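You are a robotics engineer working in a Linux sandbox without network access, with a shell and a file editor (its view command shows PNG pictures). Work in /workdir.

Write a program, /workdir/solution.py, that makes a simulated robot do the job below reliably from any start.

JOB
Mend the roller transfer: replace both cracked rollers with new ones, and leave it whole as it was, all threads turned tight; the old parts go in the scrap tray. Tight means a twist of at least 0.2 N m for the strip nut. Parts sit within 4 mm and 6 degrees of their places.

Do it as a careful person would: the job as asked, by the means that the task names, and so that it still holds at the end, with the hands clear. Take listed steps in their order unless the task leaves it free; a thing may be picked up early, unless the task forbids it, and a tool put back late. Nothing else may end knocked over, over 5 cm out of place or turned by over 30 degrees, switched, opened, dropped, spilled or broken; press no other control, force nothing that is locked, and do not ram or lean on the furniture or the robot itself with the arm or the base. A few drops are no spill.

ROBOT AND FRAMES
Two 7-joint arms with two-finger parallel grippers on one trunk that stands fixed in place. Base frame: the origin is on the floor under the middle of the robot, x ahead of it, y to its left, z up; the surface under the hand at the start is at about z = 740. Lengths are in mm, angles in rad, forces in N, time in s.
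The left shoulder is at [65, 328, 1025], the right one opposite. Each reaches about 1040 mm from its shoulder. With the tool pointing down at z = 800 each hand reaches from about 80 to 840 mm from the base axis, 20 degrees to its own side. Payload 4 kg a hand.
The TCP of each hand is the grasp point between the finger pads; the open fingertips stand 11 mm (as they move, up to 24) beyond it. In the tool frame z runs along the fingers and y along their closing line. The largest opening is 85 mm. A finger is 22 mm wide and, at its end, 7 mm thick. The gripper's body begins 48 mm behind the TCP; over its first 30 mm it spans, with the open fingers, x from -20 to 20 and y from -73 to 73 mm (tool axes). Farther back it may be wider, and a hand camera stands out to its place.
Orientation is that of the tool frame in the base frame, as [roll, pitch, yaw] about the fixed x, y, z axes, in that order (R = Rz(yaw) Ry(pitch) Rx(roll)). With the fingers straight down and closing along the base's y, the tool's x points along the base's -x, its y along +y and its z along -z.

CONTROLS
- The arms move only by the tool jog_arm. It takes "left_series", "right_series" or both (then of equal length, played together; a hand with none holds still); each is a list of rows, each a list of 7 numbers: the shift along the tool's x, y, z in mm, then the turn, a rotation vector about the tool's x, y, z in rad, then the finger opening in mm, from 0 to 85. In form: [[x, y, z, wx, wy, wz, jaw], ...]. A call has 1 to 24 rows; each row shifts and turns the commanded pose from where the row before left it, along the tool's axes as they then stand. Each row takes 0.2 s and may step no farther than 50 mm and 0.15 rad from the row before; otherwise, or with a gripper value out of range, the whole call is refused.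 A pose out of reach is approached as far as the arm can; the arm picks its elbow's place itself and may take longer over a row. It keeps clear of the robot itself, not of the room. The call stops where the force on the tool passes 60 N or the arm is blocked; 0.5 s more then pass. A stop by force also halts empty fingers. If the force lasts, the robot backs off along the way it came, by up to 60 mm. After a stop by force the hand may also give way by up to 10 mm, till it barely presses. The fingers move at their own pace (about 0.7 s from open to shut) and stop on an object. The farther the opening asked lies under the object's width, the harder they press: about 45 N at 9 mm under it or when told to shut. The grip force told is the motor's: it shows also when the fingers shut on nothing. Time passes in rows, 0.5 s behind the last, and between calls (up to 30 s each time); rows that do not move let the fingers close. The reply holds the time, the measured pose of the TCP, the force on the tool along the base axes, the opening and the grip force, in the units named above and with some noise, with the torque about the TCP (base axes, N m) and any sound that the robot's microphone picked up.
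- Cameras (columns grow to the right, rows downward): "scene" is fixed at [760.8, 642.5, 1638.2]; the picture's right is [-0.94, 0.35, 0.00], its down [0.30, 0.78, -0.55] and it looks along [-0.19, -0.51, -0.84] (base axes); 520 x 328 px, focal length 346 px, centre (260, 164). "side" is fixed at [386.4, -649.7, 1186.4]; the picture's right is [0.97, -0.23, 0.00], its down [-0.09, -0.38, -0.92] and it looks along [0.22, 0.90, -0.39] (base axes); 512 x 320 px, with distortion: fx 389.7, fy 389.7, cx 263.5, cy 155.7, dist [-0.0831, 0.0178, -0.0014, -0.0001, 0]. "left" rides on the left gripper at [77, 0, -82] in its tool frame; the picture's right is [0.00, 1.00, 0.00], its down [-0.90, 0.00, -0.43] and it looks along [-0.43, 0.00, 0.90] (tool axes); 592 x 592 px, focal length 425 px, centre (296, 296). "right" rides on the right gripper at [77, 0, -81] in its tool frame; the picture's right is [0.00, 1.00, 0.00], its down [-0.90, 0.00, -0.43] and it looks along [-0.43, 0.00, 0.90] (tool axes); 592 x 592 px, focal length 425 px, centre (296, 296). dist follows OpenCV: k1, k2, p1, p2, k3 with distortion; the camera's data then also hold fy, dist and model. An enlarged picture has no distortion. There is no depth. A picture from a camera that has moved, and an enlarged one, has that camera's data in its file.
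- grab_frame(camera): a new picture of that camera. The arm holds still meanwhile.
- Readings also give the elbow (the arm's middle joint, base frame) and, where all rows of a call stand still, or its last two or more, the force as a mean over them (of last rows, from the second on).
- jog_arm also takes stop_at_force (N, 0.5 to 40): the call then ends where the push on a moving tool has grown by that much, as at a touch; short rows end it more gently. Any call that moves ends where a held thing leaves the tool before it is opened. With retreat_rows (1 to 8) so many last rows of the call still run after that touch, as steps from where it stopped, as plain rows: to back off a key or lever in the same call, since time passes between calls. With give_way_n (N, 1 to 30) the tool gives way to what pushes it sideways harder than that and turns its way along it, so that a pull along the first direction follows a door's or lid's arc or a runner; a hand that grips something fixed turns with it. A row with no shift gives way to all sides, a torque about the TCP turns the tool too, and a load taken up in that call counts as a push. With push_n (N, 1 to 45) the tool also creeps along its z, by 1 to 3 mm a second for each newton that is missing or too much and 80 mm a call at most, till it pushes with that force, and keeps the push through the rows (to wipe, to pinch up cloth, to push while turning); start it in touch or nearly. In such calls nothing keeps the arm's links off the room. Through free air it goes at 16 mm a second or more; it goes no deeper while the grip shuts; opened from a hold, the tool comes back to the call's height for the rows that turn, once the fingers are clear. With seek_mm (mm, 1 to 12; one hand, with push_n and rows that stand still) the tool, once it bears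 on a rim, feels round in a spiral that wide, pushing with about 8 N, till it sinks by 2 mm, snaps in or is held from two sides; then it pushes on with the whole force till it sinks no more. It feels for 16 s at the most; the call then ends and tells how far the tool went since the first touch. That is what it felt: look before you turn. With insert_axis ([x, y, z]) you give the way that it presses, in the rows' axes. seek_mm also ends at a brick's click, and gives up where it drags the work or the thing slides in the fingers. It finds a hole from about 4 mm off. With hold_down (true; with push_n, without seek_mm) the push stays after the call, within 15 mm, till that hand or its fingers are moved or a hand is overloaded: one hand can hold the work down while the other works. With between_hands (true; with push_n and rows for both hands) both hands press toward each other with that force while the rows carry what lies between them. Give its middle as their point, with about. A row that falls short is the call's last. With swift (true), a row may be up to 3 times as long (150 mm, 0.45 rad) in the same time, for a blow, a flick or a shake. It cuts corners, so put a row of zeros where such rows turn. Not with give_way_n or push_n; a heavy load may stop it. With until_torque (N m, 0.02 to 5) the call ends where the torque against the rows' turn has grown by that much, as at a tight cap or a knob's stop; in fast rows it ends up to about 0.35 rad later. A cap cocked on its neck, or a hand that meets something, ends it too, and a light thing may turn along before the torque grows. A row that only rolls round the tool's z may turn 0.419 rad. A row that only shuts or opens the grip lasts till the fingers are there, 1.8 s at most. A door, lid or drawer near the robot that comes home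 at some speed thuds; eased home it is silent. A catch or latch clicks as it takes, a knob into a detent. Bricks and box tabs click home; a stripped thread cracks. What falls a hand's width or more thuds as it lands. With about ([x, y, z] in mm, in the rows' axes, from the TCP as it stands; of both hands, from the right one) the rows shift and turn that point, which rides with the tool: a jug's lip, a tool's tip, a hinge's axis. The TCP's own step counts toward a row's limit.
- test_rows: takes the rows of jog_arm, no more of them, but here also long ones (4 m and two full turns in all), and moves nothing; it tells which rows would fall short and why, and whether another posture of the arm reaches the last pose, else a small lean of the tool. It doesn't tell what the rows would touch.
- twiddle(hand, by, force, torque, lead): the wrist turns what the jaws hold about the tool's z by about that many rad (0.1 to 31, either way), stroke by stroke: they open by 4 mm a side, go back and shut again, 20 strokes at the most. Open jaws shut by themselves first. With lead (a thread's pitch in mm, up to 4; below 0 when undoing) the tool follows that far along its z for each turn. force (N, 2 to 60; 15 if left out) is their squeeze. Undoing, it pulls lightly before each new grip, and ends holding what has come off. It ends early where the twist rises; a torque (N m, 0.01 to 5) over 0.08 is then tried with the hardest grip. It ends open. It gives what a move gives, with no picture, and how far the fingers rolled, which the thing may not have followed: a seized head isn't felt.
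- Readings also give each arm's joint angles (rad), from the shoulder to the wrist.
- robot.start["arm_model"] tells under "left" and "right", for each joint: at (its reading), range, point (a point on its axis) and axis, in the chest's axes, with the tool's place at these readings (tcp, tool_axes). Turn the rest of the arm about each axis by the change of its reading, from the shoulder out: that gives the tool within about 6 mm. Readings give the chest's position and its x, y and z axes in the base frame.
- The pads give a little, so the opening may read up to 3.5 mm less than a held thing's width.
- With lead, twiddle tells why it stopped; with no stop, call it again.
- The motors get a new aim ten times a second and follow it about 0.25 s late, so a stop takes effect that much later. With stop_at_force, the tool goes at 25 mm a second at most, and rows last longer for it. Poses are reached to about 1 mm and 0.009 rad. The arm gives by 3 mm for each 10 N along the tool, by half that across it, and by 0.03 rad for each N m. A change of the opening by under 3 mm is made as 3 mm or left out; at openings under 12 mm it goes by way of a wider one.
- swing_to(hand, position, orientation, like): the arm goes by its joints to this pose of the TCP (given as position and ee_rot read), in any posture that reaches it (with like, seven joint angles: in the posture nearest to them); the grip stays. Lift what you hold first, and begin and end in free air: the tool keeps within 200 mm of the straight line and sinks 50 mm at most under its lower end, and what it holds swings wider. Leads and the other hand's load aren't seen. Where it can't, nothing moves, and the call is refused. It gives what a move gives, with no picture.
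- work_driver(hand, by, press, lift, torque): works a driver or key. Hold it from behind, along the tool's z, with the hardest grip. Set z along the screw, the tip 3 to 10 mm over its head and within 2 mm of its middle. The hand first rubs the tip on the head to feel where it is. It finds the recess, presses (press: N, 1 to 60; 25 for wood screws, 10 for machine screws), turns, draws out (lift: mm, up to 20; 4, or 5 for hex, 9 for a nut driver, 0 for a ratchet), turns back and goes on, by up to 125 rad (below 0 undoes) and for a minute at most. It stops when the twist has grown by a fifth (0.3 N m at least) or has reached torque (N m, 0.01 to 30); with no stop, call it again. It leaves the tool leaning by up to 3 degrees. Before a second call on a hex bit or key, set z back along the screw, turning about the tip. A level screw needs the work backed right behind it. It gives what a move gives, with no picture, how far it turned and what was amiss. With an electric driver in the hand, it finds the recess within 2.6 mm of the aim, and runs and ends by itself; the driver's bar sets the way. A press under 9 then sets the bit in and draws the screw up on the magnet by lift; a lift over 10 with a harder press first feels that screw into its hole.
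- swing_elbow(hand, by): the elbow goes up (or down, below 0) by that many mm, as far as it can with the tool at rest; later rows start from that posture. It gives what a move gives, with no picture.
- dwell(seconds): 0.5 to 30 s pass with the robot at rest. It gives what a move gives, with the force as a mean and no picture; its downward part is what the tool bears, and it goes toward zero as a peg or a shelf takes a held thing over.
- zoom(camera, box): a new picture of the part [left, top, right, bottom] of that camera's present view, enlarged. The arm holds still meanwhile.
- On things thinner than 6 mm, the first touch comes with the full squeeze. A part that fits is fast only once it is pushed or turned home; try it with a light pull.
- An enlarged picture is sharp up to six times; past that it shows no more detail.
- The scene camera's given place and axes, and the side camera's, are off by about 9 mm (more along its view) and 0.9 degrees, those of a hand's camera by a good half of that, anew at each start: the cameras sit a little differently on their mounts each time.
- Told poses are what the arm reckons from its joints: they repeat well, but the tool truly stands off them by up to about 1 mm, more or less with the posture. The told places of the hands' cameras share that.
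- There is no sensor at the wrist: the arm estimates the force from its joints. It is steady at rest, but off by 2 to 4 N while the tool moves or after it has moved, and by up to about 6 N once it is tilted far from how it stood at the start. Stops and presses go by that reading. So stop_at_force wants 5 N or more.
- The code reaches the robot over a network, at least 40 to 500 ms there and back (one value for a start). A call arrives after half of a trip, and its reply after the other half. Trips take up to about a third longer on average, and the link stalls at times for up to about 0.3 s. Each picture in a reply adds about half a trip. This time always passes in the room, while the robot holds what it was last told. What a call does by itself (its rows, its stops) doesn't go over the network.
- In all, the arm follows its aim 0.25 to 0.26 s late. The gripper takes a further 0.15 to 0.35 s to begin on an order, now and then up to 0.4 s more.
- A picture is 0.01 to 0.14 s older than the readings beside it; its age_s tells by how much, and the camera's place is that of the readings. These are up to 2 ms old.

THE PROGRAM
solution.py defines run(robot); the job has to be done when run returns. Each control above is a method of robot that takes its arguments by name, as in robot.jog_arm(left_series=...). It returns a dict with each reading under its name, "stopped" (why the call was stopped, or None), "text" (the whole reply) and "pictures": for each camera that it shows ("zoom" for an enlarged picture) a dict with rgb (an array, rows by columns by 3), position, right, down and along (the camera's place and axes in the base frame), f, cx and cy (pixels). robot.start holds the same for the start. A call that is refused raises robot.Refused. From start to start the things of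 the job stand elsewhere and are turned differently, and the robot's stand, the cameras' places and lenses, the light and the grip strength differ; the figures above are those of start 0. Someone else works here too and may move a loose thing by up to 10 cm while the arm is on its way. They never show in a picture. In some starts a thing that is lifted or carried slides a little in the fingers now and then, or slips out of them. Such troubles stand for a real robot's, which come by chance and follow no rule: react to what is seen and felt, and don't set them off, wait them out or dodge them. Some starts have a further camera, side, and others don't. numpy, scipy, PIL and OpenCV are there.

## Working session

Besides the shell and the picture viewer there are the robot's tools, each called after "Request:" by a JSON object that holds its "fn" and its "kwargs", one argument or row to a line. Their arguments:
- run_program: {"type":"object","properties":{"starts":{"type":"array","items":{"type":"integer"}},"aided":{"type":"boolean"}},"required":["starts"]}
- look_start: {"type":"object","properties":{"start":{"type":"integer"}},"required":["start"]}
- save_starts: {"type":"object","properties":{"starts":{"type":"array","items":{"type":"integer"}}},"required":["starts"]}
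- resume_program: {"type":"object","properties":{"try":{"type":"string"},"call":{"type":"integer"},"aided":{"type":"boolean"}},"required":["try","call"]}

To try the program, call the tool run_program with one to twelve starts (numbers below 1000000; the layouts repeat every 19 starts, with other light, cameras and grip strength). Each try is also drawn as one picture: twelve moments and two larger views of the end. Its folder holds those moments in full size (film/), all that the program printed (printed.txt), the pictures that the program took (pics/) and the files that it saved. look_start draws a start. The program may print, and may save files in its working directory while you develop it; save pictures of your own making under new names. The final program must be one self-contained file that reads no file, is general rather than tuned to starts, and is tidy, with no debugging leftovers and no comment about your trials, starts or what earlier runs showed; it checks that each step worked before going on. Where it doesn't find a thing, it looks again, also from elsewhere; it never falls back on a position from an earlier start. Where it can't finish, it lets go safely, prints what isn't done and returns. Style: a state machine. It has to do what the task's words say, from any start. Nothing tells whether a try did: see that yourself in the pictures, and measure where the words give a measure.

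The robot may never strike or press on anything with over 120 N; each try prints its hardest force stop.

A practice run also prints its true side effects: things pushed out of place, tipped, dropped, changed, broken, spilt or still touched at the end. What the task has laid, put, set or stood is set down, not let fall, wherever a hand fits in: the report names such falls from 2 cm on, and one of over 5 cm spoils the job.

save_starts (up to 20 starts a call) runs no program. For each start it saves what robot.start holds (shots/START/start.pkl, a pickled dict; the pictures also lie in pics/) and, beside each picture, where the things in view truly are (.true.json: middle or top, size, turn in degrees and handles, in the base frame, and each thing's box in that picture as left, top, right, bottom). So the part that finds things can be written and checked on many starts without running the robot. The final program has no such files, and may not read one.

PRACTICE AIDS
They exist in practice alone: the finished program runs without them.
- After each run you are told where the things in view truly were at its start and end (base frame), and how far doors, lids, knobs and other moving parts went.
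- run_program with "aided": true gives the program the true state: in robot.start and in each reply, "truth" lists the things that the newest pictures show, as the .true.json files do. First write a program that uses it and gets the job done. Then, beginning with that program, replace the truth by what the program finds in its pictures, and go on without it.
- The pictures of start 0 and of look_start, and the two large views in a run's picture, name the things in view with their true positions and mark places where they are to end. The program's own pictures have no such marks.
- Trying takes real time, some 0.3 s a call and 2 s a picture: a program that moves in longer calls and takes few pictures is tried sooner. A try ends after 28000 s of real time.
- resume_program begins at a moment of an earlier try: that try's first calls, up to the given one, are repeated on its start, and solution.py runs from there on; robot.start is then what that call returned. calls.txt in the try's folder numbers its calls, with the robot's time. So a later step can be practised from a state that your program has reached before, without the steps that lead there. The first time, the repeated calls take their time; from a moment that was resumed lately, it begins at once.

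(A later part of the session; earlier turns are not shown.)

```bash
cd /workdir && cat src/a_base.py src/b_view.py
```

```text
"""Mends the roller transfer.

The nuts and the guide strips come off and are laid on the table, the cracked
rollers go into the scrap tray, new ones go from the rack into their slots, and
the strips and nuts go back on. Everything is found with the hand cameras, which
are first calibrated on the transfer itself. A part that slips or is moved is
looked for and, where it lies awkwardly, laid right in front of the transfer.
Lengths are in mm, angles in rad.
"""
from collections import Counter, namedtuple
from functools import lru_cache
from itertools import product

import cv2
import numpy as np
from scipy.spatial.transform import Rotation

UP = np.array([0., 0., 1.])
DOWN = np.diag([1., -1., -1.])      # axes of a tool that points down, camera ahead
TABLE_GUESS = 740.

# The transfer, in its own axes: origin on the table under its middle, x along the rollers.
STRIP_X = 69.
SLOTS_Y = (110., 66., 22., -22., -66., -110.)
PLATE_TOP, WALL_TOP, DOWEL_TOP, STUD_TOP = 5., 46., 55., 71.
ROLLER_Z, STRIP_Z, NUT_Z = 37., 52., 65.5
THREAD_LEAD, THREAD_TURNS = 1., 6.3
NUT_FLATS = 24.
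TRAY_FLOOR, TRAY_RIM = 4., 40.

# The robot.
OPEN = 85.
FINGER_REACH, FINGER_HALF = 24., 11.
# Sections through a finger: how far behind its tip, how far out from its pad, and half how wide.
FINGER_SECTIONS = ((0, 7, 11), (18, 10, 11), (30, 19, 14), (39, 25, 17), (48, 31, 20),
                   (58, 37, 20), (68, 43, 20), (78, 49, 20), (88, 54, 20))
UPPER_ARM, FOREARM, WRIST_LENGTH = 421., 314., 310.
LEAST_SPAN, MOST_SPAN = 280., 712.   # from the shoulder to the wrist
HOME_JOINTS = [-0.4, 0.1, 0., 1.9, 0., 1.1, 0.]


class Trouble(Exception):
    """A step has not worked."""


# ---------------------------------------------------------------- geometry

def rot(vector):
    return cv2.Rodrigues(np.array(vector, float))[0]


def rotvec(matrix):
    return Rotation.from_matrix(matrix).as_rotvec()


def unit(v):
    return v / (np.linalg.norm(v, axis=-1, keepdims=True) + 1e-12)


def wrap(angle, period=2 * np.pi):
    return (angle + period / 2) % period - period / 2


def spacing(a, b):
    """The distance between two points, seen from above."""
    return float(np.hypot(a[0] - b[0], a[1] - b[1]))


class Pose:
    """A place p and axes R (as columns)."""

    def __init__(self, p, axes=np.eye(3)):
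        self.p, self.R = np.array(p, float), np.array(axes, float)

    def __matmul__(self, other):
        return Pose(self.at(other.p), self.R @ other.R)

    def inverse(self):
        return Pose(-self.R.T @ self.p, self.R.T)

    def at(self, local):
        return np.asarray(local, float) @ self.R.T + self.p

    def local(self, points):
        return (np.asarray(points, float) - self.p) @ self.R

    def moved(self, shift):
        return Pose(self.p + shift, self.R)

    def raised(self, by):
        return self.moved(UP * by)

    def at_height(self, z):
        return self.raised(z - self.p[2])

    def nudged(self, twist):
        """Shifted and turned along its own axes."""
        return self @ Pose(twist[:3], rot(twist[3:]))

    def turned(self, angle, about=None):
        """Turned about a plumb line."""
        about = self.p if about is None else about
        turn = rot(UP * angle)
        return Pose(about + turn @ (self.p - about), turn @ self.R)

    def twist_to(self, other):
        step = self.inverse() @ other
        return np.r_[step.p, rotvec(step.R)]

    @property
    def yaw(self):
        return float(np.arctan2(self.R[1, 0], self.R[0, 0]))


def level(p, yaw=0.):
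    return Pose(p, rot(UP * yaw))


def tool_axes(yaw, lean):
    """Fingers down and the camera toward yaw; a lean swings the wrist the other way."""
    return rot(UP * yaw) @ rot([0, -lean, 0]) @ DOWN


def tool_yaw(axes):
    return float(np.arctan2(axes[0, 1], -axes[1, 1]))


CAMERA_MOUNT = Pose([77., 0., -81.8], rot([0, -0.4452, 0]) @ rot(UP * np.pi / 2))


# ---------------------------------------------------------------- pictures

def told_tool(picture):
    """The tool's pose as the told place of its camera gives it."""
    u, _, vt = np.linalg.svd(np.stack([picture[k] for k in ('right', 'down', 'along')], 1))
    return Pose(picture['position'], u @ vt) @ CAMERA_MOUNT.inverse()


def tints(rgb):
    """How red and how yellow colours are, whatever their brightness."""
    r, g, b = np.moveaxis(np.log(rgb + 6), -1, 0)
    return r - g, g - b


def is_colour(name, rgb):
    red, yellow = tints(rgb)
    if name == 'green':
        return (red < -0.2) & (yellow > 0.05)
    if name == 'red':
        return (red > 0.55) & (yellow < 0.3)
    if name == 'brass':
        gleam = (rgb[..., 1] > 190) & (yellow > 0.18) & (yellow - red > 0.18)
        return (red > -0.08) & (gleam | (yellow - red > 0.22) & (yellow > 0.33))
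    if name in ('wood', 'brown'):
        return (red > 0.08) & (red < 0.45) & (yellow > 0.08) & (yellow - red < 0.2)
    return (abs(red) < 0.1) & (abs(yellow) < 0.12) & (rgb[..., 2] > 95)


# Mixes of red, green and blue that are brighter on a thing of that colour than beside it.
CONTRAST = {'green': (-0.7, 1., -0.3), 'red': (1., -1.3, 0.), 'white': (0., 0., 1.)}
YELLOWNESS = (0.5, 0.3, -0.8)


class View:
    """A picture from a hand's camera, and where the hand was."""

    def __init__(self, picture, tool, mount, width, gain):
        self.f, self.centre = picture['f'], np.array([picture['cx'], picture['cy']], float)
        self.detail = np.sqrt(self.f / 425)
        self.rgb = cv2.GaussianBlur(picture['rgb'].astype(np.float32), (0, 0), 0.6 * self.detail)
        self.rgb *= gain
        self.tool, self.camera, self.width, self.gain = tool, tool @ mount, width, gain

    def project(self, points):
        local = self.camera.local(points)
        return self.centre + self.f * local[..., :2] / np.maximum(local[..., 2:], 1e-3)

    def sample(self, pixels):
        at = (pixels - 0.5).astype(np.float32).reshape(len(pixels), -1, 2)
        rgb = cv2.remap(self.rgb, at, None, cv2.INTER_LINEAR, borderMode=cv2.BORDER_REPLICATE)
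        return rgb.reshape(*pixels.shape[:-1], 3)

    def sees(self, points):
        """Which points lie in the picture and not behind the gripper."""
        pixels = self.project(points)
        seen = ((pixels > 3) & (pixels < np.array(self.rgb.shape[1::-1]) - 3)).all(-1)
        half = self.width / 2
        tip = np.interp(self.width, [26, 40, 60, 85], [24, 22.6, 18.9, 11])
        boxes = [([-12, half, tip - 40], [12, half + 9, tip + 1]),
                 ([-15, half + 3, -50], [15, half + 20, tip - 13]),
                 ([-20, half + 3, -60], [20, half + 35, tip - 44]),
                 ([-38, 0, -200], [20, 75, -49])]
        for mirror in ([1, 1, 1], [1, -1, 1]):
            eye = self.tool.local(self.camera.p) * mirror
            way = self.tool.local(points) * mirror - eye + 1e-9
            for low, high in boxes:
                a, b = (low - eye) / way, (high - eye) / way
                seen &= np.minimum(a, b).max(-1).clip(0) >= np.maximum(a, b).min(-1).clip(None, 1)
        return seen

    def colours(self, points):
        return self.sample(self.project(points))

    def find_edges(self, contrast, points, along, outward, span):
        """For each point of a model, the nearest clear edge across it: pixel, normal, strength."""
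        pixels = self.project(points)
        tangent = unit(self.project(points + 0.2 * along) - pixels)
        normal = np.stack([tangent[:, 1], -tangent[:, 0]], 1)
        normal *= np.sign(((self.project(points + 0.2 * outward) - pixels) * normal).sum(1))[:, None]
        step = 0.5 * self.detail
        count = int(np.ceil(span / 0.5)) + 3
        across = np.arange(-count, count + 1) * step
        profile = sum(self.sample(pixels[:, None] + across[:, None] * normal[:, None]
                                  + aside * self.detail * tangent[:, None])
                      for aside in (-1.2, 0., 1.2)) / 3
        fall = profile[:, :-4] - profile[:, 4:]
        if contrast in CONTRAST:
            fall = fall @ CONTRAST[contrast]
        else:
            shade = (profile[:, :-4] + profile[:, 4:]).mean(-1) / 2
            change = np.linalg.norm(fall, axis=-1) * 6 / np.sqrt(shade + 20)
            fall = 0.3 * change + abs(fall @ YELLOWNESS) if contrast == 'brass' else change
        peaks = (fall[:, 1:-1] >= fall[:, :-2]) & (fall[:, 1:-1] > fall[:, 2:])
        heights = np.where(peaks, fall[:, 1:-1], 0)
        best = np.argmax(heights / (1 + (across[3:-3] / (span * self.detail)) ** 2), 1)
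        rows = np.arange(len(points))
        a, b, c = (fall[rows, best + i] for i in range(3))
        offset = across[best + 3] + step * np.clip(0.5 * (a - c) / np.minimum(a - 2 * b + c, -1e-6), -1, 1)
        return pixels + offset[:, None] * normal, normal, heights[rows, best]


class Plan:
    """What a view shows of a level plane round an origin, as a map seen from above."""

    CELL = 2.

    def __init__(self, view, origin, radius):
        self.origin = origin
        self.points = origin.at(self.grid(radius))
        self.rgb, self.seen = view.colours(self.points), view.sees(self.points)

    @classmethod
    def grid(cls, radius):
        count = int(np.ceil(radius / cls.CELL))
        line = np.arange(-count, count + 1) * cls.CELL
        return np.stack(np.broadcast_arrays(line[:, None], line[None], 0.), -1)

    def mask(self, colour):
        """Where a colour shows. Brown is wood of a deeper and darker shade than the table's."""
        mask = is_colour(colour, self.rgb) & self.seen
        if colour == 'brown' and mask.any():
            depth = sum(tints(self.rgb)) - 0.3 * np.log(self.rgb[..., 1] + 6)
            mask &= depth > np.median(depth[mask]) + 0.11
        return mask

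    def share(self, mask, boxes, yaw):
        """For each cell, the share of the mask under boxes (x, y, half length, half width) laid there."""
        radius = max(np.hypot(abs(x) + a, abs(y) + b) for x, y, a, b in boxes)
        local = (self.grid(radius) @ rot(UP * (yaw - self.origin.yaw)))[..., :2]
        kernel = np.max([(([a, b] - abs(local - [x, y])) / self.CELL + 0.5).clip(0, 1).prod(-1)
                         for x, y, a, b in boxes], 0).astype(np.float32)
        kernel /= kernel.sum()
        return cv2.filter2D(mask.astype(np.float32), -1, kernel, borderType=cv2.BORDER_CONSTANT)

    def matches(self, colour, inside, outside, least=0.4):
        """Poses where the colour fills one set of boxes and leaves the other free, best first."""
        mask = self.mask(colour)
        if not mask.any():
            return []
        yaws = self.origin.yaw + np.radians(np.arange(-90, 90, 3))
        scores = [self.share(mask, inside, yaw) - 0.6 * self.share(mask, outside, yaw) for yaw in yaws]
        best, turn = np.max(scores, 0), np.argmax(scores, 0)
        found = []
        while best.max() > least and len(found) < 8:
            cell = np.unravel_index(best.argmax(), best.shape)
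            found.append(level(self.points[cell], yaws[turn[cell]]))
            _, _, length, width = inside[0]
            best[(abs(found[-1].local(self.points)[..., :2]) < [1.5 * length, 1.6 * width + 3]).all(-1)] = 0
        return found
```

```bash
cd /workdir && cat src/c_fit.py src/d_parts.py
```

```text
# ---------------------------------------------------------------- models and their fit
# A model gives, for an eye in the thing's own axes, the edges that show from there:
# an array of (point, direction along the edge, direction out of the thing).

def straight(start, end, outward, count):
    start, end = np.array(start, float), np.array(end, float)
    points = start + (np.arange(count)[:, None] + 0.5) / count * (end - start)
    return np.stack(np.broadcast_arrays(points, unit(end - start), np.array(outward, float)), 1)


def circle(centre, radius, count, flats=None):
    """A ring about z, round or with flats; a radius below zero makes it a hole's."""
    angles = (np.arange(count) + 0.5) * 2 * np.pi / count
    aside = wrap(angles, 2 * np.pi / flats) if flats else np.zeros(count)
    outward = np.stack([np.cos(angles - aside), np.sin(angles - aside), np.zeros(count)], 1)
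    along = np.cross(UP, outward)
    return np.stack([centre + radius * (outward + np.tan(aside)[:, None] * along), along, outward], 1)


def rectangle(length, width, z, corner, counts):
    x, y = length - corner, width - corner
    sides = [straight([-x, s * width, z], [x, s * width, z], [0, s, 0], counts[0]) for s in (1, -1)]
    ends = [straight([s * length, -y, z], [s * length, y, z], [s, 0, 0], counts[1]) for s in (1, -1)]
    return np.concatenate(sides + ends)


def placed(pose, edges):
    edges = edges @ pose.R.T
    edges[:, 0] += pose.p
    return edges


def cylinder(eye, radius, low, high, counts, ends=True, flats=None):
    """The outline of a cylinder about z and the rims of its side; with ends, all round the nearer end."""
    edges = []
    if np.hypot(*eye[:2]) > 1.2 * radius:
        spread = np.arccos(radius / np.hypot(*eye[:2]))
        for angle in np.arctan2(eye[1], eye[0]) + np.array([-spread, spread]):
            out = np.array([np.cos(angle), np.sin(angle), 0])
            edges.append(straight(radius * out + UP * low, radius * out + UP * high, out, counts[0]))
    for z, sign in ((low, -1), (high, 1)):
        rim = circle(UP * z, radius, counts[1], flats)
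        facing = (unit(eye - rim[:, 0]) * rim[:, 2]).sum(1) > 0.1
        rim[facing, 2] = UP * sign
        edges.append(rim if ends and sign * (eye[2] - z) > 0 else rim[facing])
    return np.concatenate(edges)


def strip_model(eye):
    return np.concatenate([rectangle(145, 7, 6, 2, (72, 6)), circle([0, 0, 6], -3.3, 20)]
                          + [circle([x, 0, 6], -3.3, 12) for x in (-133, 133)])


def tipped_strip_model(eye):
    return rectangle(145, 6, 7, 2, (48, 8))


def transfer_model(eye):
    strip = strip_model(eye)
    strip = strip[abs(strip[:, 0, 0]) > 22]
    return np.concatenate([placed(level([x, 0, STRIP_Z], np.pi / 2), strip) for x in (-STRIP_X, STRIP_X)])


def roller_model(eye):
    lying = Pose([0, 0, 0], rot([0, np.pi / 2, 0]))
    return placed(lying, cylinder(lying.local(eye), 13, -59.5, 59.5, (24, 36), ends=False))


def nut_model(eye):
    sideways = np.hypot(*unit(eye)[:2])
    edges = [cylinder(eye, 12.63, -2.5, 7.5, (int(2 + 8 * sideways ** 4), 48), flats=12)]
    if abs(eye[2]) > 0.3 * np.linalg.norm(eye):
        edges.append(circle(UP * 7.5 * np.sign(eye[2]), -3.2, 20))
    if eye[2] < 0.3 * np.linalg.norm(eye):
        edges.append(cylinder(eye, 7.9, -7.5, -2.5, (2, 24)))
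    return np.concatenate(edges)


def tray_model(eye):
    return rectangle(100, 70, TRAY_RIM, 18, (24, 16))


Fit = namedtuple('Fit', 'pose support')

# A sigma says how far a fit may stray from its guess: along and about each of the thing's axes.
TRANSFER_SIGMA = [10, 10, 12, 1e-4, 1e-4, 0.05]
MOUNT_SIGMA = [4, 4, 8, 0.01, 0.01, 0.01]


def twist_rows(pose, points, slopes):
    return np.hstack([slopes @ pose.R, np.cross(points - pose.p, slopes) @ pose.R])


def compare(view, pose, model, contrast, span):
    """How far a model's edges lie from the picture's, how that changes as they move, and their weights."""
    edges = placed(pose, model(pose.local(view.camera.p)))
    edges = edges[view.sees(edges[:, 0])]
    if not len(edges):
        return np.zeros((0, 3)), np.zeros((0, 3)), np.zeros(0), np.zeros(0)
    points = edges[:, 0]
    found, normal, strength = view.find_edges(contrast, points, edges[:, 1], edges[:, 2], span)

    def misses(shift):
        return ((view.project(points + shift) - found) * normal).sum(1) / view.detail

    slopes = np.stack([misses(0.05 * axis) - misses(-0.05 * axis) for axis in np.eye(3)], 1) / 0.1
    return points, slopes, misses(0.), np.clip(strength / 4 - 1, 0, 1)


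def robust_step(rows, misses, weights, strayed, sigma, span):
    """The change that best removes the misses, heeding outliers little and staying near the guess."""
    pull = np.array(sigma, float) ** -2
    step = np.zeros(len(sigma))
    for scale in span / np.array([1, 2, 3, 4, 4]):
        weighted = rows.T * (4 * weights / (1 + ((misses + rows @ step) / scale) ** 2) ** 2)
        step = -np.linalg.solve(weighted @ rows + np.diag(pull), weighted @ misses + pull * strayed)
    return step


def fit(views, guess, model, contrast, sigma, spans=(16, 10, 6, 3, 2, 2)):
    """Moves a model onto its edges; the support is the share of them that were found."""
    pose, support = guess, 0.
    for span in spans:
        points, slopes, misses, weights = map(np.concatenate, zip(
            *[compare(view, pose, model, contrast, span) for view in views]))
        if len(points) < 20:
            return Fit(guess, 0.)
        rows = twist_rows(pose, points, slopes)
        step = robust_step(rows, misses, weights, guess.twist_to(pose), sigma, span)
        pose = pose.nudged(step)
        support = float(np.mean(weights * (abs(misses + rows @ step) < 1.2)))
    return Fit(pose, support)


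def colour_share(view, pose, model, colour):
    """The share of a model's edges that have a colour just inside them."""
    edges = placed(pose, model(pose.local(view.camera.p)))
    inner = edges[:, 0] - 2.5 * edges[:, 2]
    inner = inner[view.sees(inner)]
    return float(is_colour(colour, view.colours(inner)).mean()) if len(inner) else 0.


def best_fit(views, guesses, model, colour, sigma, good, heights=(0., np.inf)):
    """Of the fits from several guesses, the best that has the thing's colour; a good one ends the search."""
    best = Fit(guesses[0], 0.)
    for guess in guesses:
        pose, support = fit(views, guess, model, colour, sigma)
        support *= min(1., max(colour_share(view, pose, model, colour) for view in views) / 0.5)
        if support > best.support and heights[0] < pose.p[2] < heights[1]:
            best = Fit(pose, support)
        if best.support >= good:
            break
    return best


def fit_mount(views, transfer, mount):
    """Finds a camera's place on its hand together with the transfer's, from views of the transfer."""
    guess, support = transfer, 0.
    for span in (16, 12, 8, 4, 3, 2, 2):
        blocks = []
        for view in views:
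            view.camera = view.tool @ mount
            points, slopes, misses, weights = compare(view, transfer, transfer_model, 'green', span)
            rows = np.hstack([twist_rows(transfer, points, slopes), -twist_rows(view.camera, points, slopes)])
            blocks.append((rows, misses, weights))
        rows, misses, weights = map(np.concatenate, zip(*blocks))
        strayed = np.r_[guess.twist_to(transfer), CAMERA_MOUNT.twist_to(mount)]
        step = robust_step(rows, misses, weights, strayed, TRANSFER_SIGMA + MOUNT_SIGMA, span)
        transfer, mount = transfer.nudged(step[:6]), mount.nudged(step[6:])
        support = float(np.mean(weights * (abs(misses + rows @ step) < 1.2)))
    return Fit(level(transfer.p, transfer.yaw), support), mount


# ---------------------------------------------------------------- the parts, and finding them in a view

# length: from its middle to its end; width: across the grip; opening: of the fingers round it;
# rest: its middle over what it lies on; tip: how far under its middle the fingertips should go.
Kind = namedtuple('Kind', 'name colour model length width opening rest tip')
NUT = Kind('nut', 'brass', nut_model, 13., 25., 38., 7.5, 4.)
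STRIP = Kind('strip', 'green', strip_model, 145., 14., 28., 6., 4.)
ROLLER = Kind('white roller', 'white', roller_model, 60., 26., 37., 13., 6.)
CRACKED = Kind('cracked roller', 'brown', roller_model, 60., 26., 37., 13., 6.)


class Part:
    """A part and its seat in the transfer.

    Its state is 'seated', 'tight' (a nut), 'held', 'lying' (off the transfer),
    'lost' (to be looked for), 'buried' (under the rollers) or 'scrapped'.
    """

    def __init__(self, kind, seat, state):
        self.kind, self.seat, self.state = kind, seat, state
        self.pose = None        # where it was last known to be
        self.felt_seat = None   # where its seat was felt to be as it came off
        self.bad_grips = []     # tool poses that did not get hold of it

    def __str__(self):
        return f'{self.kind.name} (x {self.seat.p[0]:+.0f}, y {self.seat.p[1]:+.0f})'

    @property
    def upright(self):
        return self.pose.R[2, 2] > (0.96 if self.kind is NUT else 0.995)

    @property
    def tipped(self):
        return self.kind is STRIP and abs(self.pose.R[2, 2]) < 0.5

    def misses(self, tool):
        """How often a grip like this one has failed."""
        alike = [8, 8, 8, 0.25, 0.25, 0.25]
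        return sum(np.linalg.norm(bad.twist_to(tool) / alike) < 1 for bad in self.bad_grips)


def slide_to_height(view, pose, z):
    """The pose at another height that shows in the same place of the picture."""
    way = pose.p - view.camera.p
    return pose.moved(way * (z - pose.p[2]) / way[2])


def spot_nuts(view, near, radius):
    """Where brass of a nut's size shows, as if it lay at a point's height; nuts that touch show apart."""
    plan = Plan(view, level(near), radius)
    brass = cv2.morphologyEx(plan.mask('brass').astype(np.uint8), cv2.MORPH_CLOSE, np.ones((5, 5)))
    brass = cv2.morphologyEx(brass, cv2.MORPH_OPEN, np.ones((3, 3)))
    _, blobs, stats, _ = cv2.connectedComponentsWithStats(brass)
    short = np.hypot(stats[:, cv2.CC_STAT_WIDTH], stats[:, cv2.CC_STAT_HEIGHT]) * Plan.CELL < 95
    share = cv2.GaussianBlur(short[blobs].astype(np.float32), (0, 0), 3.)
    peaks = plan.points[(share > 0.42) & (share == cv2.dilate(share, np.ones((9, 9))))]
    return [level(peak) for i, peak in enumerate(peaks) if all(spacing(peak, p) > 8 for p in peaks[:i])]


def spot_bars(view, kind, near, radius):
    """Where something of a strip's or a roller's colour and shape shows, as if it lay at a point's height."""
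    inside = [(0, 0, kind.length - 2, 0.4 * kind.width)]
    beside = [(0, s * (kind.width / 2 + 10), kind.length, 3) for s in (1, -1)]
    beyond = [(s * (kind.length + 12), 0, 10, kind.width / 2 + 4) for s in (1, -1)]
    return Plan(view, level(near), radius).matches(kind.colour, inside, beside + beyond)


def measure_nut(views, guess, table):
    """Fits a nut, whichever way up and however high it lies."""
    tilts = [(0, 0), (0, 0.26), (np.pi, 0), (np.pi, 0.26)]
    tilts += [(tilt, yaw) for tilt in (0.75, np.pi / 2, 2.4) for yaw in np.arange(12) * np.pi / 6]
    heights = [guess.p[2]] + [table + z for z in (12, 40, 64) if abs(table + z - guess.p[2]) > 10]
    guesses = [guess] + [slide_to_height(views[0], Pose(guess.p, rot(UP * yaw) @ rot([0, tilt, 0])), z)
                         for tilt, yaw in tilts for z in heights]
    sigma, bounds = [5, 5, 15, 0.3, 0.3, 0.3], (table + 4.5, table + 95)
    return best_fit(views, guesses, NUT.model, NUT.colour, sigma, 0.96, bounds)


def measure_bar(views, kind, guess, table):
    """Fits a strip or a roller that lies on the table or on something that stands there."""
    heights = [guess.p[2]] + [table + kind.rest + z for z in (0, 15, 32, 50)]
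    guesses = [slide_to_height(views[0], level(guess.p, guess.yaw), z).nudged([0, 0, 0, 0, pitch, 0])
               for pitch in (0, 0.25, -0.25) for z in heights]
    sigma, bounds = [8, 8, 12, 1e-4, 0.1, 0.08], (table + kind.rest - 12, table + 88)
    found = best_fit(views, guesses, kind.model, kind.colour, sigma, 0.93, bounds)
    if kind is STRIP and found.support < 0.85:
        guesses = [found.pose] + guesses[:2]
        tipped = best_fit(views, guesses, tipped_strip_model, kind.colour, sigma, 0.93, bounds)
        if tipped.support > found.support + 0.1:
            return Fit(tipped.pose.nudged([0, 0, 0, np.pi / 2, 0, 0]), tipped.support)
    return found


def measure_part(views, kind, guess, table):
    return measure_nut(views, guess, table) if kind is NUT else measure_bar(views, kind, guess, table)


def spot_transfer(view, near):
    """Rough poses of the transfer, known by its two green strips."""
    top = STRIP_Z + STRIP.rest
    strips = [(x, 0, 6, 145) for x in (-STRIP_X, STRIP_X)]
    beside = [(x + aside, 0, 8, 145) for x in (-STRIP_X, STRIP_X) for aside in (-21, 21)]
    found = Plan(view, level(near + UP * top), 320).matches('green', strips, beside, least=0.3)
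    return [pose.raised(-top) for pose in found]


def measure_transfer(view, guess):
    found = fit([view], guess, transfer_model, 'green', TRANSFER_SIGMA)
    return level(found.pose.p, wrap(found.pose.yaw, np.pi)) if found.support > 0.7 else None


def white_balance(view, transfer):
    """The gains that turn the white rollers light grey; glare on them is not heeded."""
    back = [[x, 13 * np.sin(a), 13 * np.cos(a)] for x in range(-45, 46, 5) for a in np.linspace(-1, 1, 21)]
    rgb = view.colours(transfer.at([np.add(back, [0, y, ROLLER_Z]) for y in SLOTS_Y])) / view.gain
    white = rgb[np.argsort(np.median(rgb[..., 2], 1))[3:]].reshape(-1, 3)
    white = white[np.argsort(white.max(1))]
    tint = np.median(white[:max((white.max(1) < 244).sum(), 50)], 0)
    return 200 / np.percentile(white.mean(1), 85) * tint.mean() / tint


def spot_tray(view, near):
    round_it = [(0, y, 100, 8) for y in (-82, 82)] + [(x, 0, 8, 70) for x in (-112, 112)]
    found = Plan(view, level(near + UP * TRAY_RIM), 320).matches('red', [(0, 0, 98, 68)], round_it, least=0.3)
    return [pose.raised(-TRAY_RIM) for pose in found]


def measure_tray(view, guess, least=0.6):
    found = fit([view], guess, tray_model, 'red', [15, 15, 1, 1e-4, 1e-4, 0.1])
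    return level(found.pose.p, found.pose.yaw) if found.support > least else None


def look_into_tray(view, tray):
    """How many cracked rollers lie in the tray, and where another one has most room."""
    plan = Plan(view, tray.raised(TRAY_FLOOR + CRACKED.rest), 110)
    x, y, _ = np.moveaxis(plan.origin.local(plan.points), -1, 0)
    roller = plan.mask('wood') & (abs(x) < 97) & (abs(y) < 67)
    count = int(roller.sum() * Plan.CELL ** 2 / (2 * CRACKED.length * CRACKED.width) + 0.6)
    lane = min((-24, 24), key=lambda lane: (roller & (abs(x) < 60) & (abs(y - lane) < 28)).sum())
    return count, plan.origin @ level([0, lane, 0])


def slot_colour(view, seat):
    """'white' or 'wood' for the roller in a slot, None if it shows none."""
    points = seat.at([[x, y, 12] for x in range(-50, 51, 4) for y in (-4, 0, 4)])
    rgb = view.colours(points)[view.sees(points)]
    if len(rgb) <= 20:
        return None
    return next((name for name in ('white', 'wood') if is_colour(name, rgb).mean() > 0.5), None)


# ---------------------------------------------------------------- grips, and room for them

# frame: what counts as the part's pose while it is held; the part is laid down with this frame level.
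Grip = namedtuple('Grip', 'tool opening frame')


def grasp(kind, lean):
    """The tool's pose in the axes of a part that it holds, the fingers clear of what the part lies on."""
    axes = tool_axes(0, lean)
    tip = min(kind.tip, kind.rest - 2 - FINGER_HALF * abs(np.sin(lean)))
    return Pose(axes[:, 2] * (tip / np.cos(lean) - FINGER_REACH), axes)


def plain_grip(kind, pose, lean):
    return Grip(pose @ grasp(kind, lean), kind.opening, pose)


def ways_to_right_nut(pose):
    """Tool axes to take a nut with and to lay it down with, and a cost for the tilt that is left."""
    head, leans = pose.R[:, 2], np.arange(-0.4, 0.95, 0.1)
    for turn in np.arange(8) * np.pi / 4:
        for lean in (-0.4, 0, 0.3, 0.6, 0.9):
            axes = tool_axes(np.arctan2(head[1], head[0]) + turn, lean)
            costs = [np.arccos(np.clip(tool_axes(0, end)[2] @ axes.T @ head, -1, 1)) + 0.2 * abs(end - 0.2)
                     for end in leans]
            skew = abs(np.sin(2 * turn)) * np.hypot(*head[:2])
            yield axes, tool_axes(0, leans[np.argmin(costs)]), min(costs) + skew + 0.2 * abs(lean)


def ways_to_right_bar(pose, rolls):
    """The same for a strip or a roller."""
    along = rot(UP * pose.yaw) @ rot([0, -np.arcsin(pose.R[2, 0]), 0])
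    for turn, roll, lean in product((0, np.pi), rolls, (0, 0.3, 0.6)):
        end = tool_axes(0, lean)
        yield along @ rot(UP * turn) @ rot([roll, 0, 0]) @ end, end, 0.4 * lean + abs(roll)


def righting_grips(kind, pose):
    """Grips on a part however it lies, each with a cost."""
    middle = pose.at(UP * 2.5) if kind is NUT else pose.p
    rolls = [0] if kind is STRIP else [0, 0.3, -0.3]
    shares = [0, 0.3, -0.3, 0.55, -0.55] + ([0.82, -0.82] if kind in (ROLLER, CRACKED) else [])
    for axes, end, cost in ways_to_right_nut(pose) if kind is NUT else ways_to_right_bar(pose, rolls):
        along = rot(UP * tool_yaw(axes))[:, 0] if kind is NUT else pose.R[:, 0]
        deep = Pose(middle + axes[:, 2] * (kind.tip - FINGER_REACH), axes)
        for share, narrower in product(shares, (0, 6)):
            tool = deep.moved(along * share * kind.length)
            grip = Grip(tool, kind.opening - narrower, Pose(pose.p, axes @ end.T))
            yield grip, cost + 0.4 * abs(share) + 0.02 * narrower


@lru_cache
def hand_outline(width, opening):
    """Points under a hand whose fingers close from an opening to a width, in the tool's axes."""
    fingers = [(x, side * y, FINGER_REACH - behind)
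               for behind, out, across in FINGER_SECTIONS for side in (1, -1)
               for x in np.linspace(-across, across, 7) for y in np.linspace(width / 2, opening / 2 + out, 4)]
    camera = [(x, y, -80) for x in (67, 103) for y in (-18, 18)]
    return np.array(fingers + camera)


class Relief:
    """The heights of known things: each is a rectangle, padded all round by a radius."""

    def __init__(self, table):
        self.table, self.solids = table, []

    def add(self, pose, length, width, radius=2.):
        self.solids.append((level(pose.p, pose.yaw), pose.R[2, 0], np.array([length, width]), radius))

    def add_box(self, top, length, width):
        self.add(top.raised(-2), length, width)

    def add_part(self, part, padding=0.):
        if part.kind is STRIP:
            self.add(part.pose.raised(4), STRIP.length - 2, 5, 2 + padding)
        elif part.kind is NUT:
            self.add(level(part.pose.p), 5, 5, 8 + padding)
        else:
            self.add(part.pose, part.kind.length, 0, part.kind.rest + padding)

    def heights(self, points):
        tops = np.full(points.shape[:-1], self.table)
        for pose, slope, size, radius in self.solids:
            local = pose.local(points)[..., :2]
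            rise = radius ** 2 - ((abs(local) - size).clip(0) ** 2).sum(-1)
            top = pose.p[2] + slope * local[..., 0] + np.sqrt(rise.clip(0))
            tops = np.where(rise > 0, np.maximum(tops, top), tops)
        return tops

    def crowding(self, kind, pose):
        """How much stands round a part; what is near counts most."""
        size = np.array([kind.length, kind.width / 2])
        local = Plan.grid(kind.length + 35)[::2, ::2].reshape(-1, 3)
        gaps = np.linalg.norm((abs(local[:, :2]) - size).clip(0), axis=1)
        local, gaps = local[gaps < 35], gaps[gaps < 35]
        rises = self.heights(level(pose.p, pose.yaw).at(local)) - (pose.p[2] - kind.rest) - 2
        return float(np.sqrt(rises.clip(0)) @ np.exp(-gaps / 8))

    def shortfall(self, tool, width, opening):
        """How far over a pose a hand that comes down will meet something."""
        points = tool.at(hand_outline(width, opening))
        return max(0., float((self.heights(points) - points[:, 2]).max()))
```

```bash
cd /workdir && cat src/e_arm.py
```

```text
# ---------------------------------------------------------------- an arm

class Arm:
    """One arm with its camera. The readings are shared by both arms."""

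    def __init__(self, robot, side, readings):
        self.robot, self.side, self.readings = robot, side, readings
        base = robot.start['arm_model'][side]['point'][0]
        self.shoulder = np.array(robot.start['chest position']) + [base[0], base[1], 0]
        self.aim, self.jaw = self.pose, OPEN
        self.at_home, self.stuck = False, False
        self.part, self.hold = None, None   # what it holds, and that part's pose in the tool's axes
        self.transfer = None                # the transfer's pose as this arm measures it
        self.mount, self.gain = CAMERA_MOUNT, np.ones(3)
        self.offsets = None                 # from the told TCP to the one that the camera's told place gives
        self.match_readings([(self.pose, robot.start['pictures'][side])])

    # --- readings

    def read(self, name):
        return self.readings[f'{self.side}_{name}']

    @property
    def pose(self):
        return Pose(self.read('position'), Rotation.from_euler('xyz', self.read('ee_rot')).as_matrix())

    def grips(self, kind):
        return 0.45 * kind.width < self.read('width') < kind.width + 5

    # --- reach

    def heading(self, point):
        return float(np.arctan2(point[1] - self.shoulder[1], point[0] - self.shoulder[0]))

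    def to_wrist(self, tool):
        return tool.at([0, 0, -WRIST_LENGTH]) - self.shoulder

    def reaches(self, tool):
        """Whether the arm gets there with its elbow up and its wrist bent downward."""
        way = self.to_wrist(tool)
        span = np.linalg.norm(way)
        if not LEAST_SPAN < span < MOST_SPAN:
            return False
        across = unit(np.cross(UP, way))
        droop = np.arccos((span ** 2 + FOREARM ** 2 - UPPER_ARM ** 2) / (2 * span * FOREARM))
        forearm, fingers = rot(across * droop) @ unit(way), tool.R[:, 2]
        return np.cross(forearm, fingers) @ across > 0.05 and -0.37 < forearm @ fingers < 0.97

    def can_come_down_to(self, tool):
        turn = wrap(tool_yaw(tool.R) - self.heading(tool.p))
        return abs(turn) < 2.7 and self.reaches(tool) and self.reaches(tool.raised(85))

    def within_reach(self, tool):
        """The pose, shifted toward or away from the shoulder as far as it takes to reach it."""
        way = self.to_wrist(tool) * [1, 1, 0]
        poses = [tool.moved(t * (500 * unit(way) - way)) for t in np.linspace(0, 1, 60)]
        return next(filter(self.reaches, poses), poses[-1])

    @property
    def cramped(self):
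        """Whether the arm has drifted into a posture that leaves its joints little room."""
        joints = self.read('joint angles')
        return abs(joints[2]) > 1.5 or abs(joints[4]) > 2 or joints[5] < 0

    def facing(self, pose):
        """Of the two ways round to take a long part, the one with the camera away from the shoulder."""
        return pose if np.cos(pose.yaw - self.heading(pose.p)) >= 0 else pose.turned(np.pi)

    def lean_for(self, kind, poses):
        """A lean with which the hand holds a part at all these poses; None if there is none."""
        best = 0.3 if kind is STRIP else 0.   # it shows the camera the hole of a held strip
        for lean in sorted(np.arange(0, 0.66, 0.05), key=lambda lean: abs(lean - best)):
            if all(self.reaches(pose @ grasp(kind, lean)) for pose in poses):
                return float(lean)
        return None

    # --- motion

    def call(self, control, **arguments):
        reply = getattr(self.robot, control)(**arguments)
        self.readings.update(reply)
        return reply

    def swing_home(self):
        """Goes aside, into the posture that leaves the wrist most room to turn."""
        outward = 0.4 * np.sign(self.shoulder[1])
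        home = Pose(self.shoulder + rot(UP * outward) @ [320, 0, 20], tool_axes(outward, 0))
        if not self.at_home:
            self.call('swing_to', hand=self.side, position=home.p.tolist(), like=HOME_JOINTS,
                      orientation=Rotation.from_matrix(home.R).as_euler('xyz').tolist())
            self.aim, self.at_home, self.stuck = self.pose, True, False

    def play(self, steps, **options):
        """Runs steps of (pose, opening); tells whether they were stopped."""
        self.at_home = False
        for first in range(0, len(steps), 24):
            rows = []
            for pose, self.jaw in steps[first:first + 24]:
                twist = self.aim.twist_to(pose)
                twist = np.r_[twist[:3].round(1), twist[3:].round(3)]
                rows.append([*twist.tolist(), float(self.jaw)])
                self.aim = self.aim.nudged(twist)
            stopped = self.call('jog_arm', **{f'{self.side}_series': rows}, **options)['stopped']
            if stopped:
                self.aim = self.pose
            if self.part and not self.grips(self.part.kind):
                part = self.forget()
                raise Trouble(f'the {part} has slipped out of the fingers')
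            if stopped:
                return True
        return False

    def line(self, start, goal, step=45., turn=0.14):
        """Poses along a straight line; the wrist turns the way round that keeps it in its range."""
        yaws = [self.heading(end.p) + wrap(tool_yaw(end.R) - self.heading(end.p)) for end in (start, goal)]
        tilts = [rot(-UP * yaw) @ end.R for yaw, end in zip(yaws, (start, goal))]
        tilting = rotvec(tilts[1] @ tilts[0].T)
        count = int(max(np.linalg.norm(goal.p - start.p) / step,
                        np.hypot(yaws[1] - yaws[0], np.linalg.norm(tilting)) / turn)) + 1
        return [Pose(start.p + t * (goal.p - start.p),
                     rot(UP * (yaws[0] + t * (yaws[1] - yaws[0]))) @ rot(t * tilting) @ tilts[0])
                for t in np.arange(1, count + 1) / count]

    def move(self, *goals, jaw=None, step=45.):
        """Goes through free air, with a pause at each corner; a hand that falls short tries once more."""
        for corners, slack in ((goals, 3), (goals[-1:], 8)):
            poses = []
            for goal in corners:
                poses += poses[-1:] + self.line(poses[-1] if poses else self.aim, goal, step)
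            stopped = self.play([(pose, self.jaw if jaw is None else jaw) for pose in poses])
            touching = np.linalg.norm(self.read('ft_force')) > 8
            if not stopped and np.linalg.norm(self.pose.p - self.aim.p) < (8 if touching else slack):
                return
            self.aim = self.pose
            if stopped or touching:
                break
        else:
            self.stuck = True
        raise Trouble(f'the {self.side} hand did not get where it was sent')

    def travel(self, goal, clear, jaw=None):
        """Goes to a pose, crossing with the TCP no lower than clear."""
        corners = [end.at_height(clear) for end in (self.aim, goal) if end.p[2] < clear - 1]
        self.move(*corners, goal, jaw=jaw, step=30. if self.part else 45.)

    def rise(self, clear, height):
        """Goes straight up till it is clear, then on to a height and toward the middle of its reach."""
        way = self.to_wrist(self.aim) * [1, 1, 0]
        inward = 0.4 * (450 * unit(way) - way)
        for goal in (self.aim.at_height(clear), self.aim.at_height(height).moved(inward)):
            if self.aim.p[2] < goal.p[2] - 1:
                self.play([(pose, self.jaw) for pose in self.line(self.aim, goal, 30.)])
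                self.aim = self.pose
        if self.aim.p[2] < clear - 5:
            raise Trouble(f'the {self.side} hand does not get clear')

    def settle(self, goal):
        """Closes in on a pose more finely than one move does."""
        self.move(goal)
        for _ in range(4):
            miss = self.pose.twist_to(goal)
            if np.linalg.norm(miss[:2]) < 0.3 and np.linalg.norm(miss[3:]) < 0.004:
                break
            self.move(self.aim.nudged(0.7 * miss))
        self.aim = self.pose

    def feel(self, rise, force=7.):
        """Goes straight down (or up) slowly; tells whether it met something."""
        goal = self.aim.raised(rise)
        for _ in range(3):
            before = self.pose.p[2]
            steps = [(pose, self.jaw) for pose in self.line(self.aim, goal, 3.)]
            if not self.play(steps, stop_at_force=force):
                return False
            if abs(self.pose.p[2] - before) < 1 or abs(self.pose.p[2] - goal.p[2]) < 6:
                break
        return True

    def spin(self, start, about, angle, step):
        """Poses that follow a nut on its thread."""
        count = int(abs(angle) / step) + 1
        return [start.turned(angle * t, about).raised(THREAD_LEAD * angle * t / (2 * np.pi))
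                for t in np.arange(1, count + 1) / count]

    # --- the grip

    def set_jaw(self, opening):
        self.play([(self.aim, opening)])

    def note_hold(self, part, hold):
        self.part, self.hold, part.state = part, hold, 'held'

    def forget(self):
        """Notes where the held part is as the hand parts with it."""
        part, self.part = self.part, None
        pose = self.pose @ self.hold
        part.pose, part.state = level(pose.p, pose.yaw), 'lost'
        return part

    def tool_for(self, pose):
        """The tool's pose that puts the held part at this one."""
        return pose @ self.hold.inverse()

    # --- pictures

    def match_readings(self, shots):
        """From pairs of pose and picture, finds an offset along the base's axes and one along the tool's."""
        rows = np.vstack([np.hstack([np.eye(3), pose.R]) for pose, _ in shots])
        misses = np.hstack([told_tool(picture).p - pose.p for pose, picture in shots])
        self.offsets = np.linalg.lstsq(rows, misses, rcond=None)[0].reshape(2, 3)

    def view_of(self, picture):
        tool = told_tool(picture)
        tool = tool.moved(-self.offsets[0] - tool.R @ self.offsets[1])
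        return View(picture, tool, self.mount, self.read('width'), self.gain)

    def picture(self):
        return self.robot.grab_frame(camera=self.side)['pictures'][self.side]

    def look(self):
        return self.view_of(self.picture())

    def zoom(self, view, point, radius):
        """An enlarged picture of what lies round a point of the present view."""
        size = view.rgb.shape[0]
        half = int(np.clip(radius * view.f / view.camera.local(point)[2], size / 12, size / 3))
        u, v = np.clip(view.project(point), half, size - half).astype(int).tolist()
        reply = self.robot.zoom(camera=self.side, box=[u - half, v - half, u + half, v + half])
        return self.view_of(reply['pictures']['zoom'])

    def viewpoint(self, point, distance, yaw, lean):
        """A pose that shows a point over the fingers, a little above the picture's middle."""
        axes, sight = tool_axes(yaw, lean), distance * unit(np.array([0, -0.15, 1]))
        return self.within_reach(Pose(point - axes @ self.mount.at(sight), axes))

    def measure_hold(self):
        """Sees how the held part sits in the fingers; tells whether it could."""
        kind, view = self.part.kind, self.look()
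        expected = view.tool @ self.hold
        guesses = [expected.nudged([x, 0, z, 0, pitch, 0])
                   for pitch, x, z in product((0, 0.15, -0.15), (0, 4, -4, 9, -9), (0, -4))]
        if kind is NUT:
            guesses = [pose.turned(yaw) for pose in guesses for yaw in (0, 0.26)]
        sigma = [5, 0.7, 3, 1e-4, 0.1, 0.2 if kind is NUT else 0.01]
        found = best_fit([view], guesses, kind.model, kind.colour, sigma, good=0.85)
        if found.support < 0.5:
            return False
        if kind in (NUT, STRIP):
            view = self.zoom(view, found.pose.at([0 if kind is NUT else 14, 0, 3]), 24)
            sigma = [2, 0.7, 2, 1e-4, 0.05, 0.1] if kind is NUT else [2, 0.7, 2, 1e-4, 1e-3, 1e-3]
            closer = fit([view], found.pose, kind.model, kind.colour, sigma, (10, 6, 3, 2, 2))
            found = closer if closer.support > 0.5 else found
        if kind is NUT:
            found = Fit(found.pose.nudged([0, 0, 0, 0, 0, -expected.twist_to(found.pose)[5]]), found.support)
        self.hold = view.tool.inverse() @ found.pose
        return True
```

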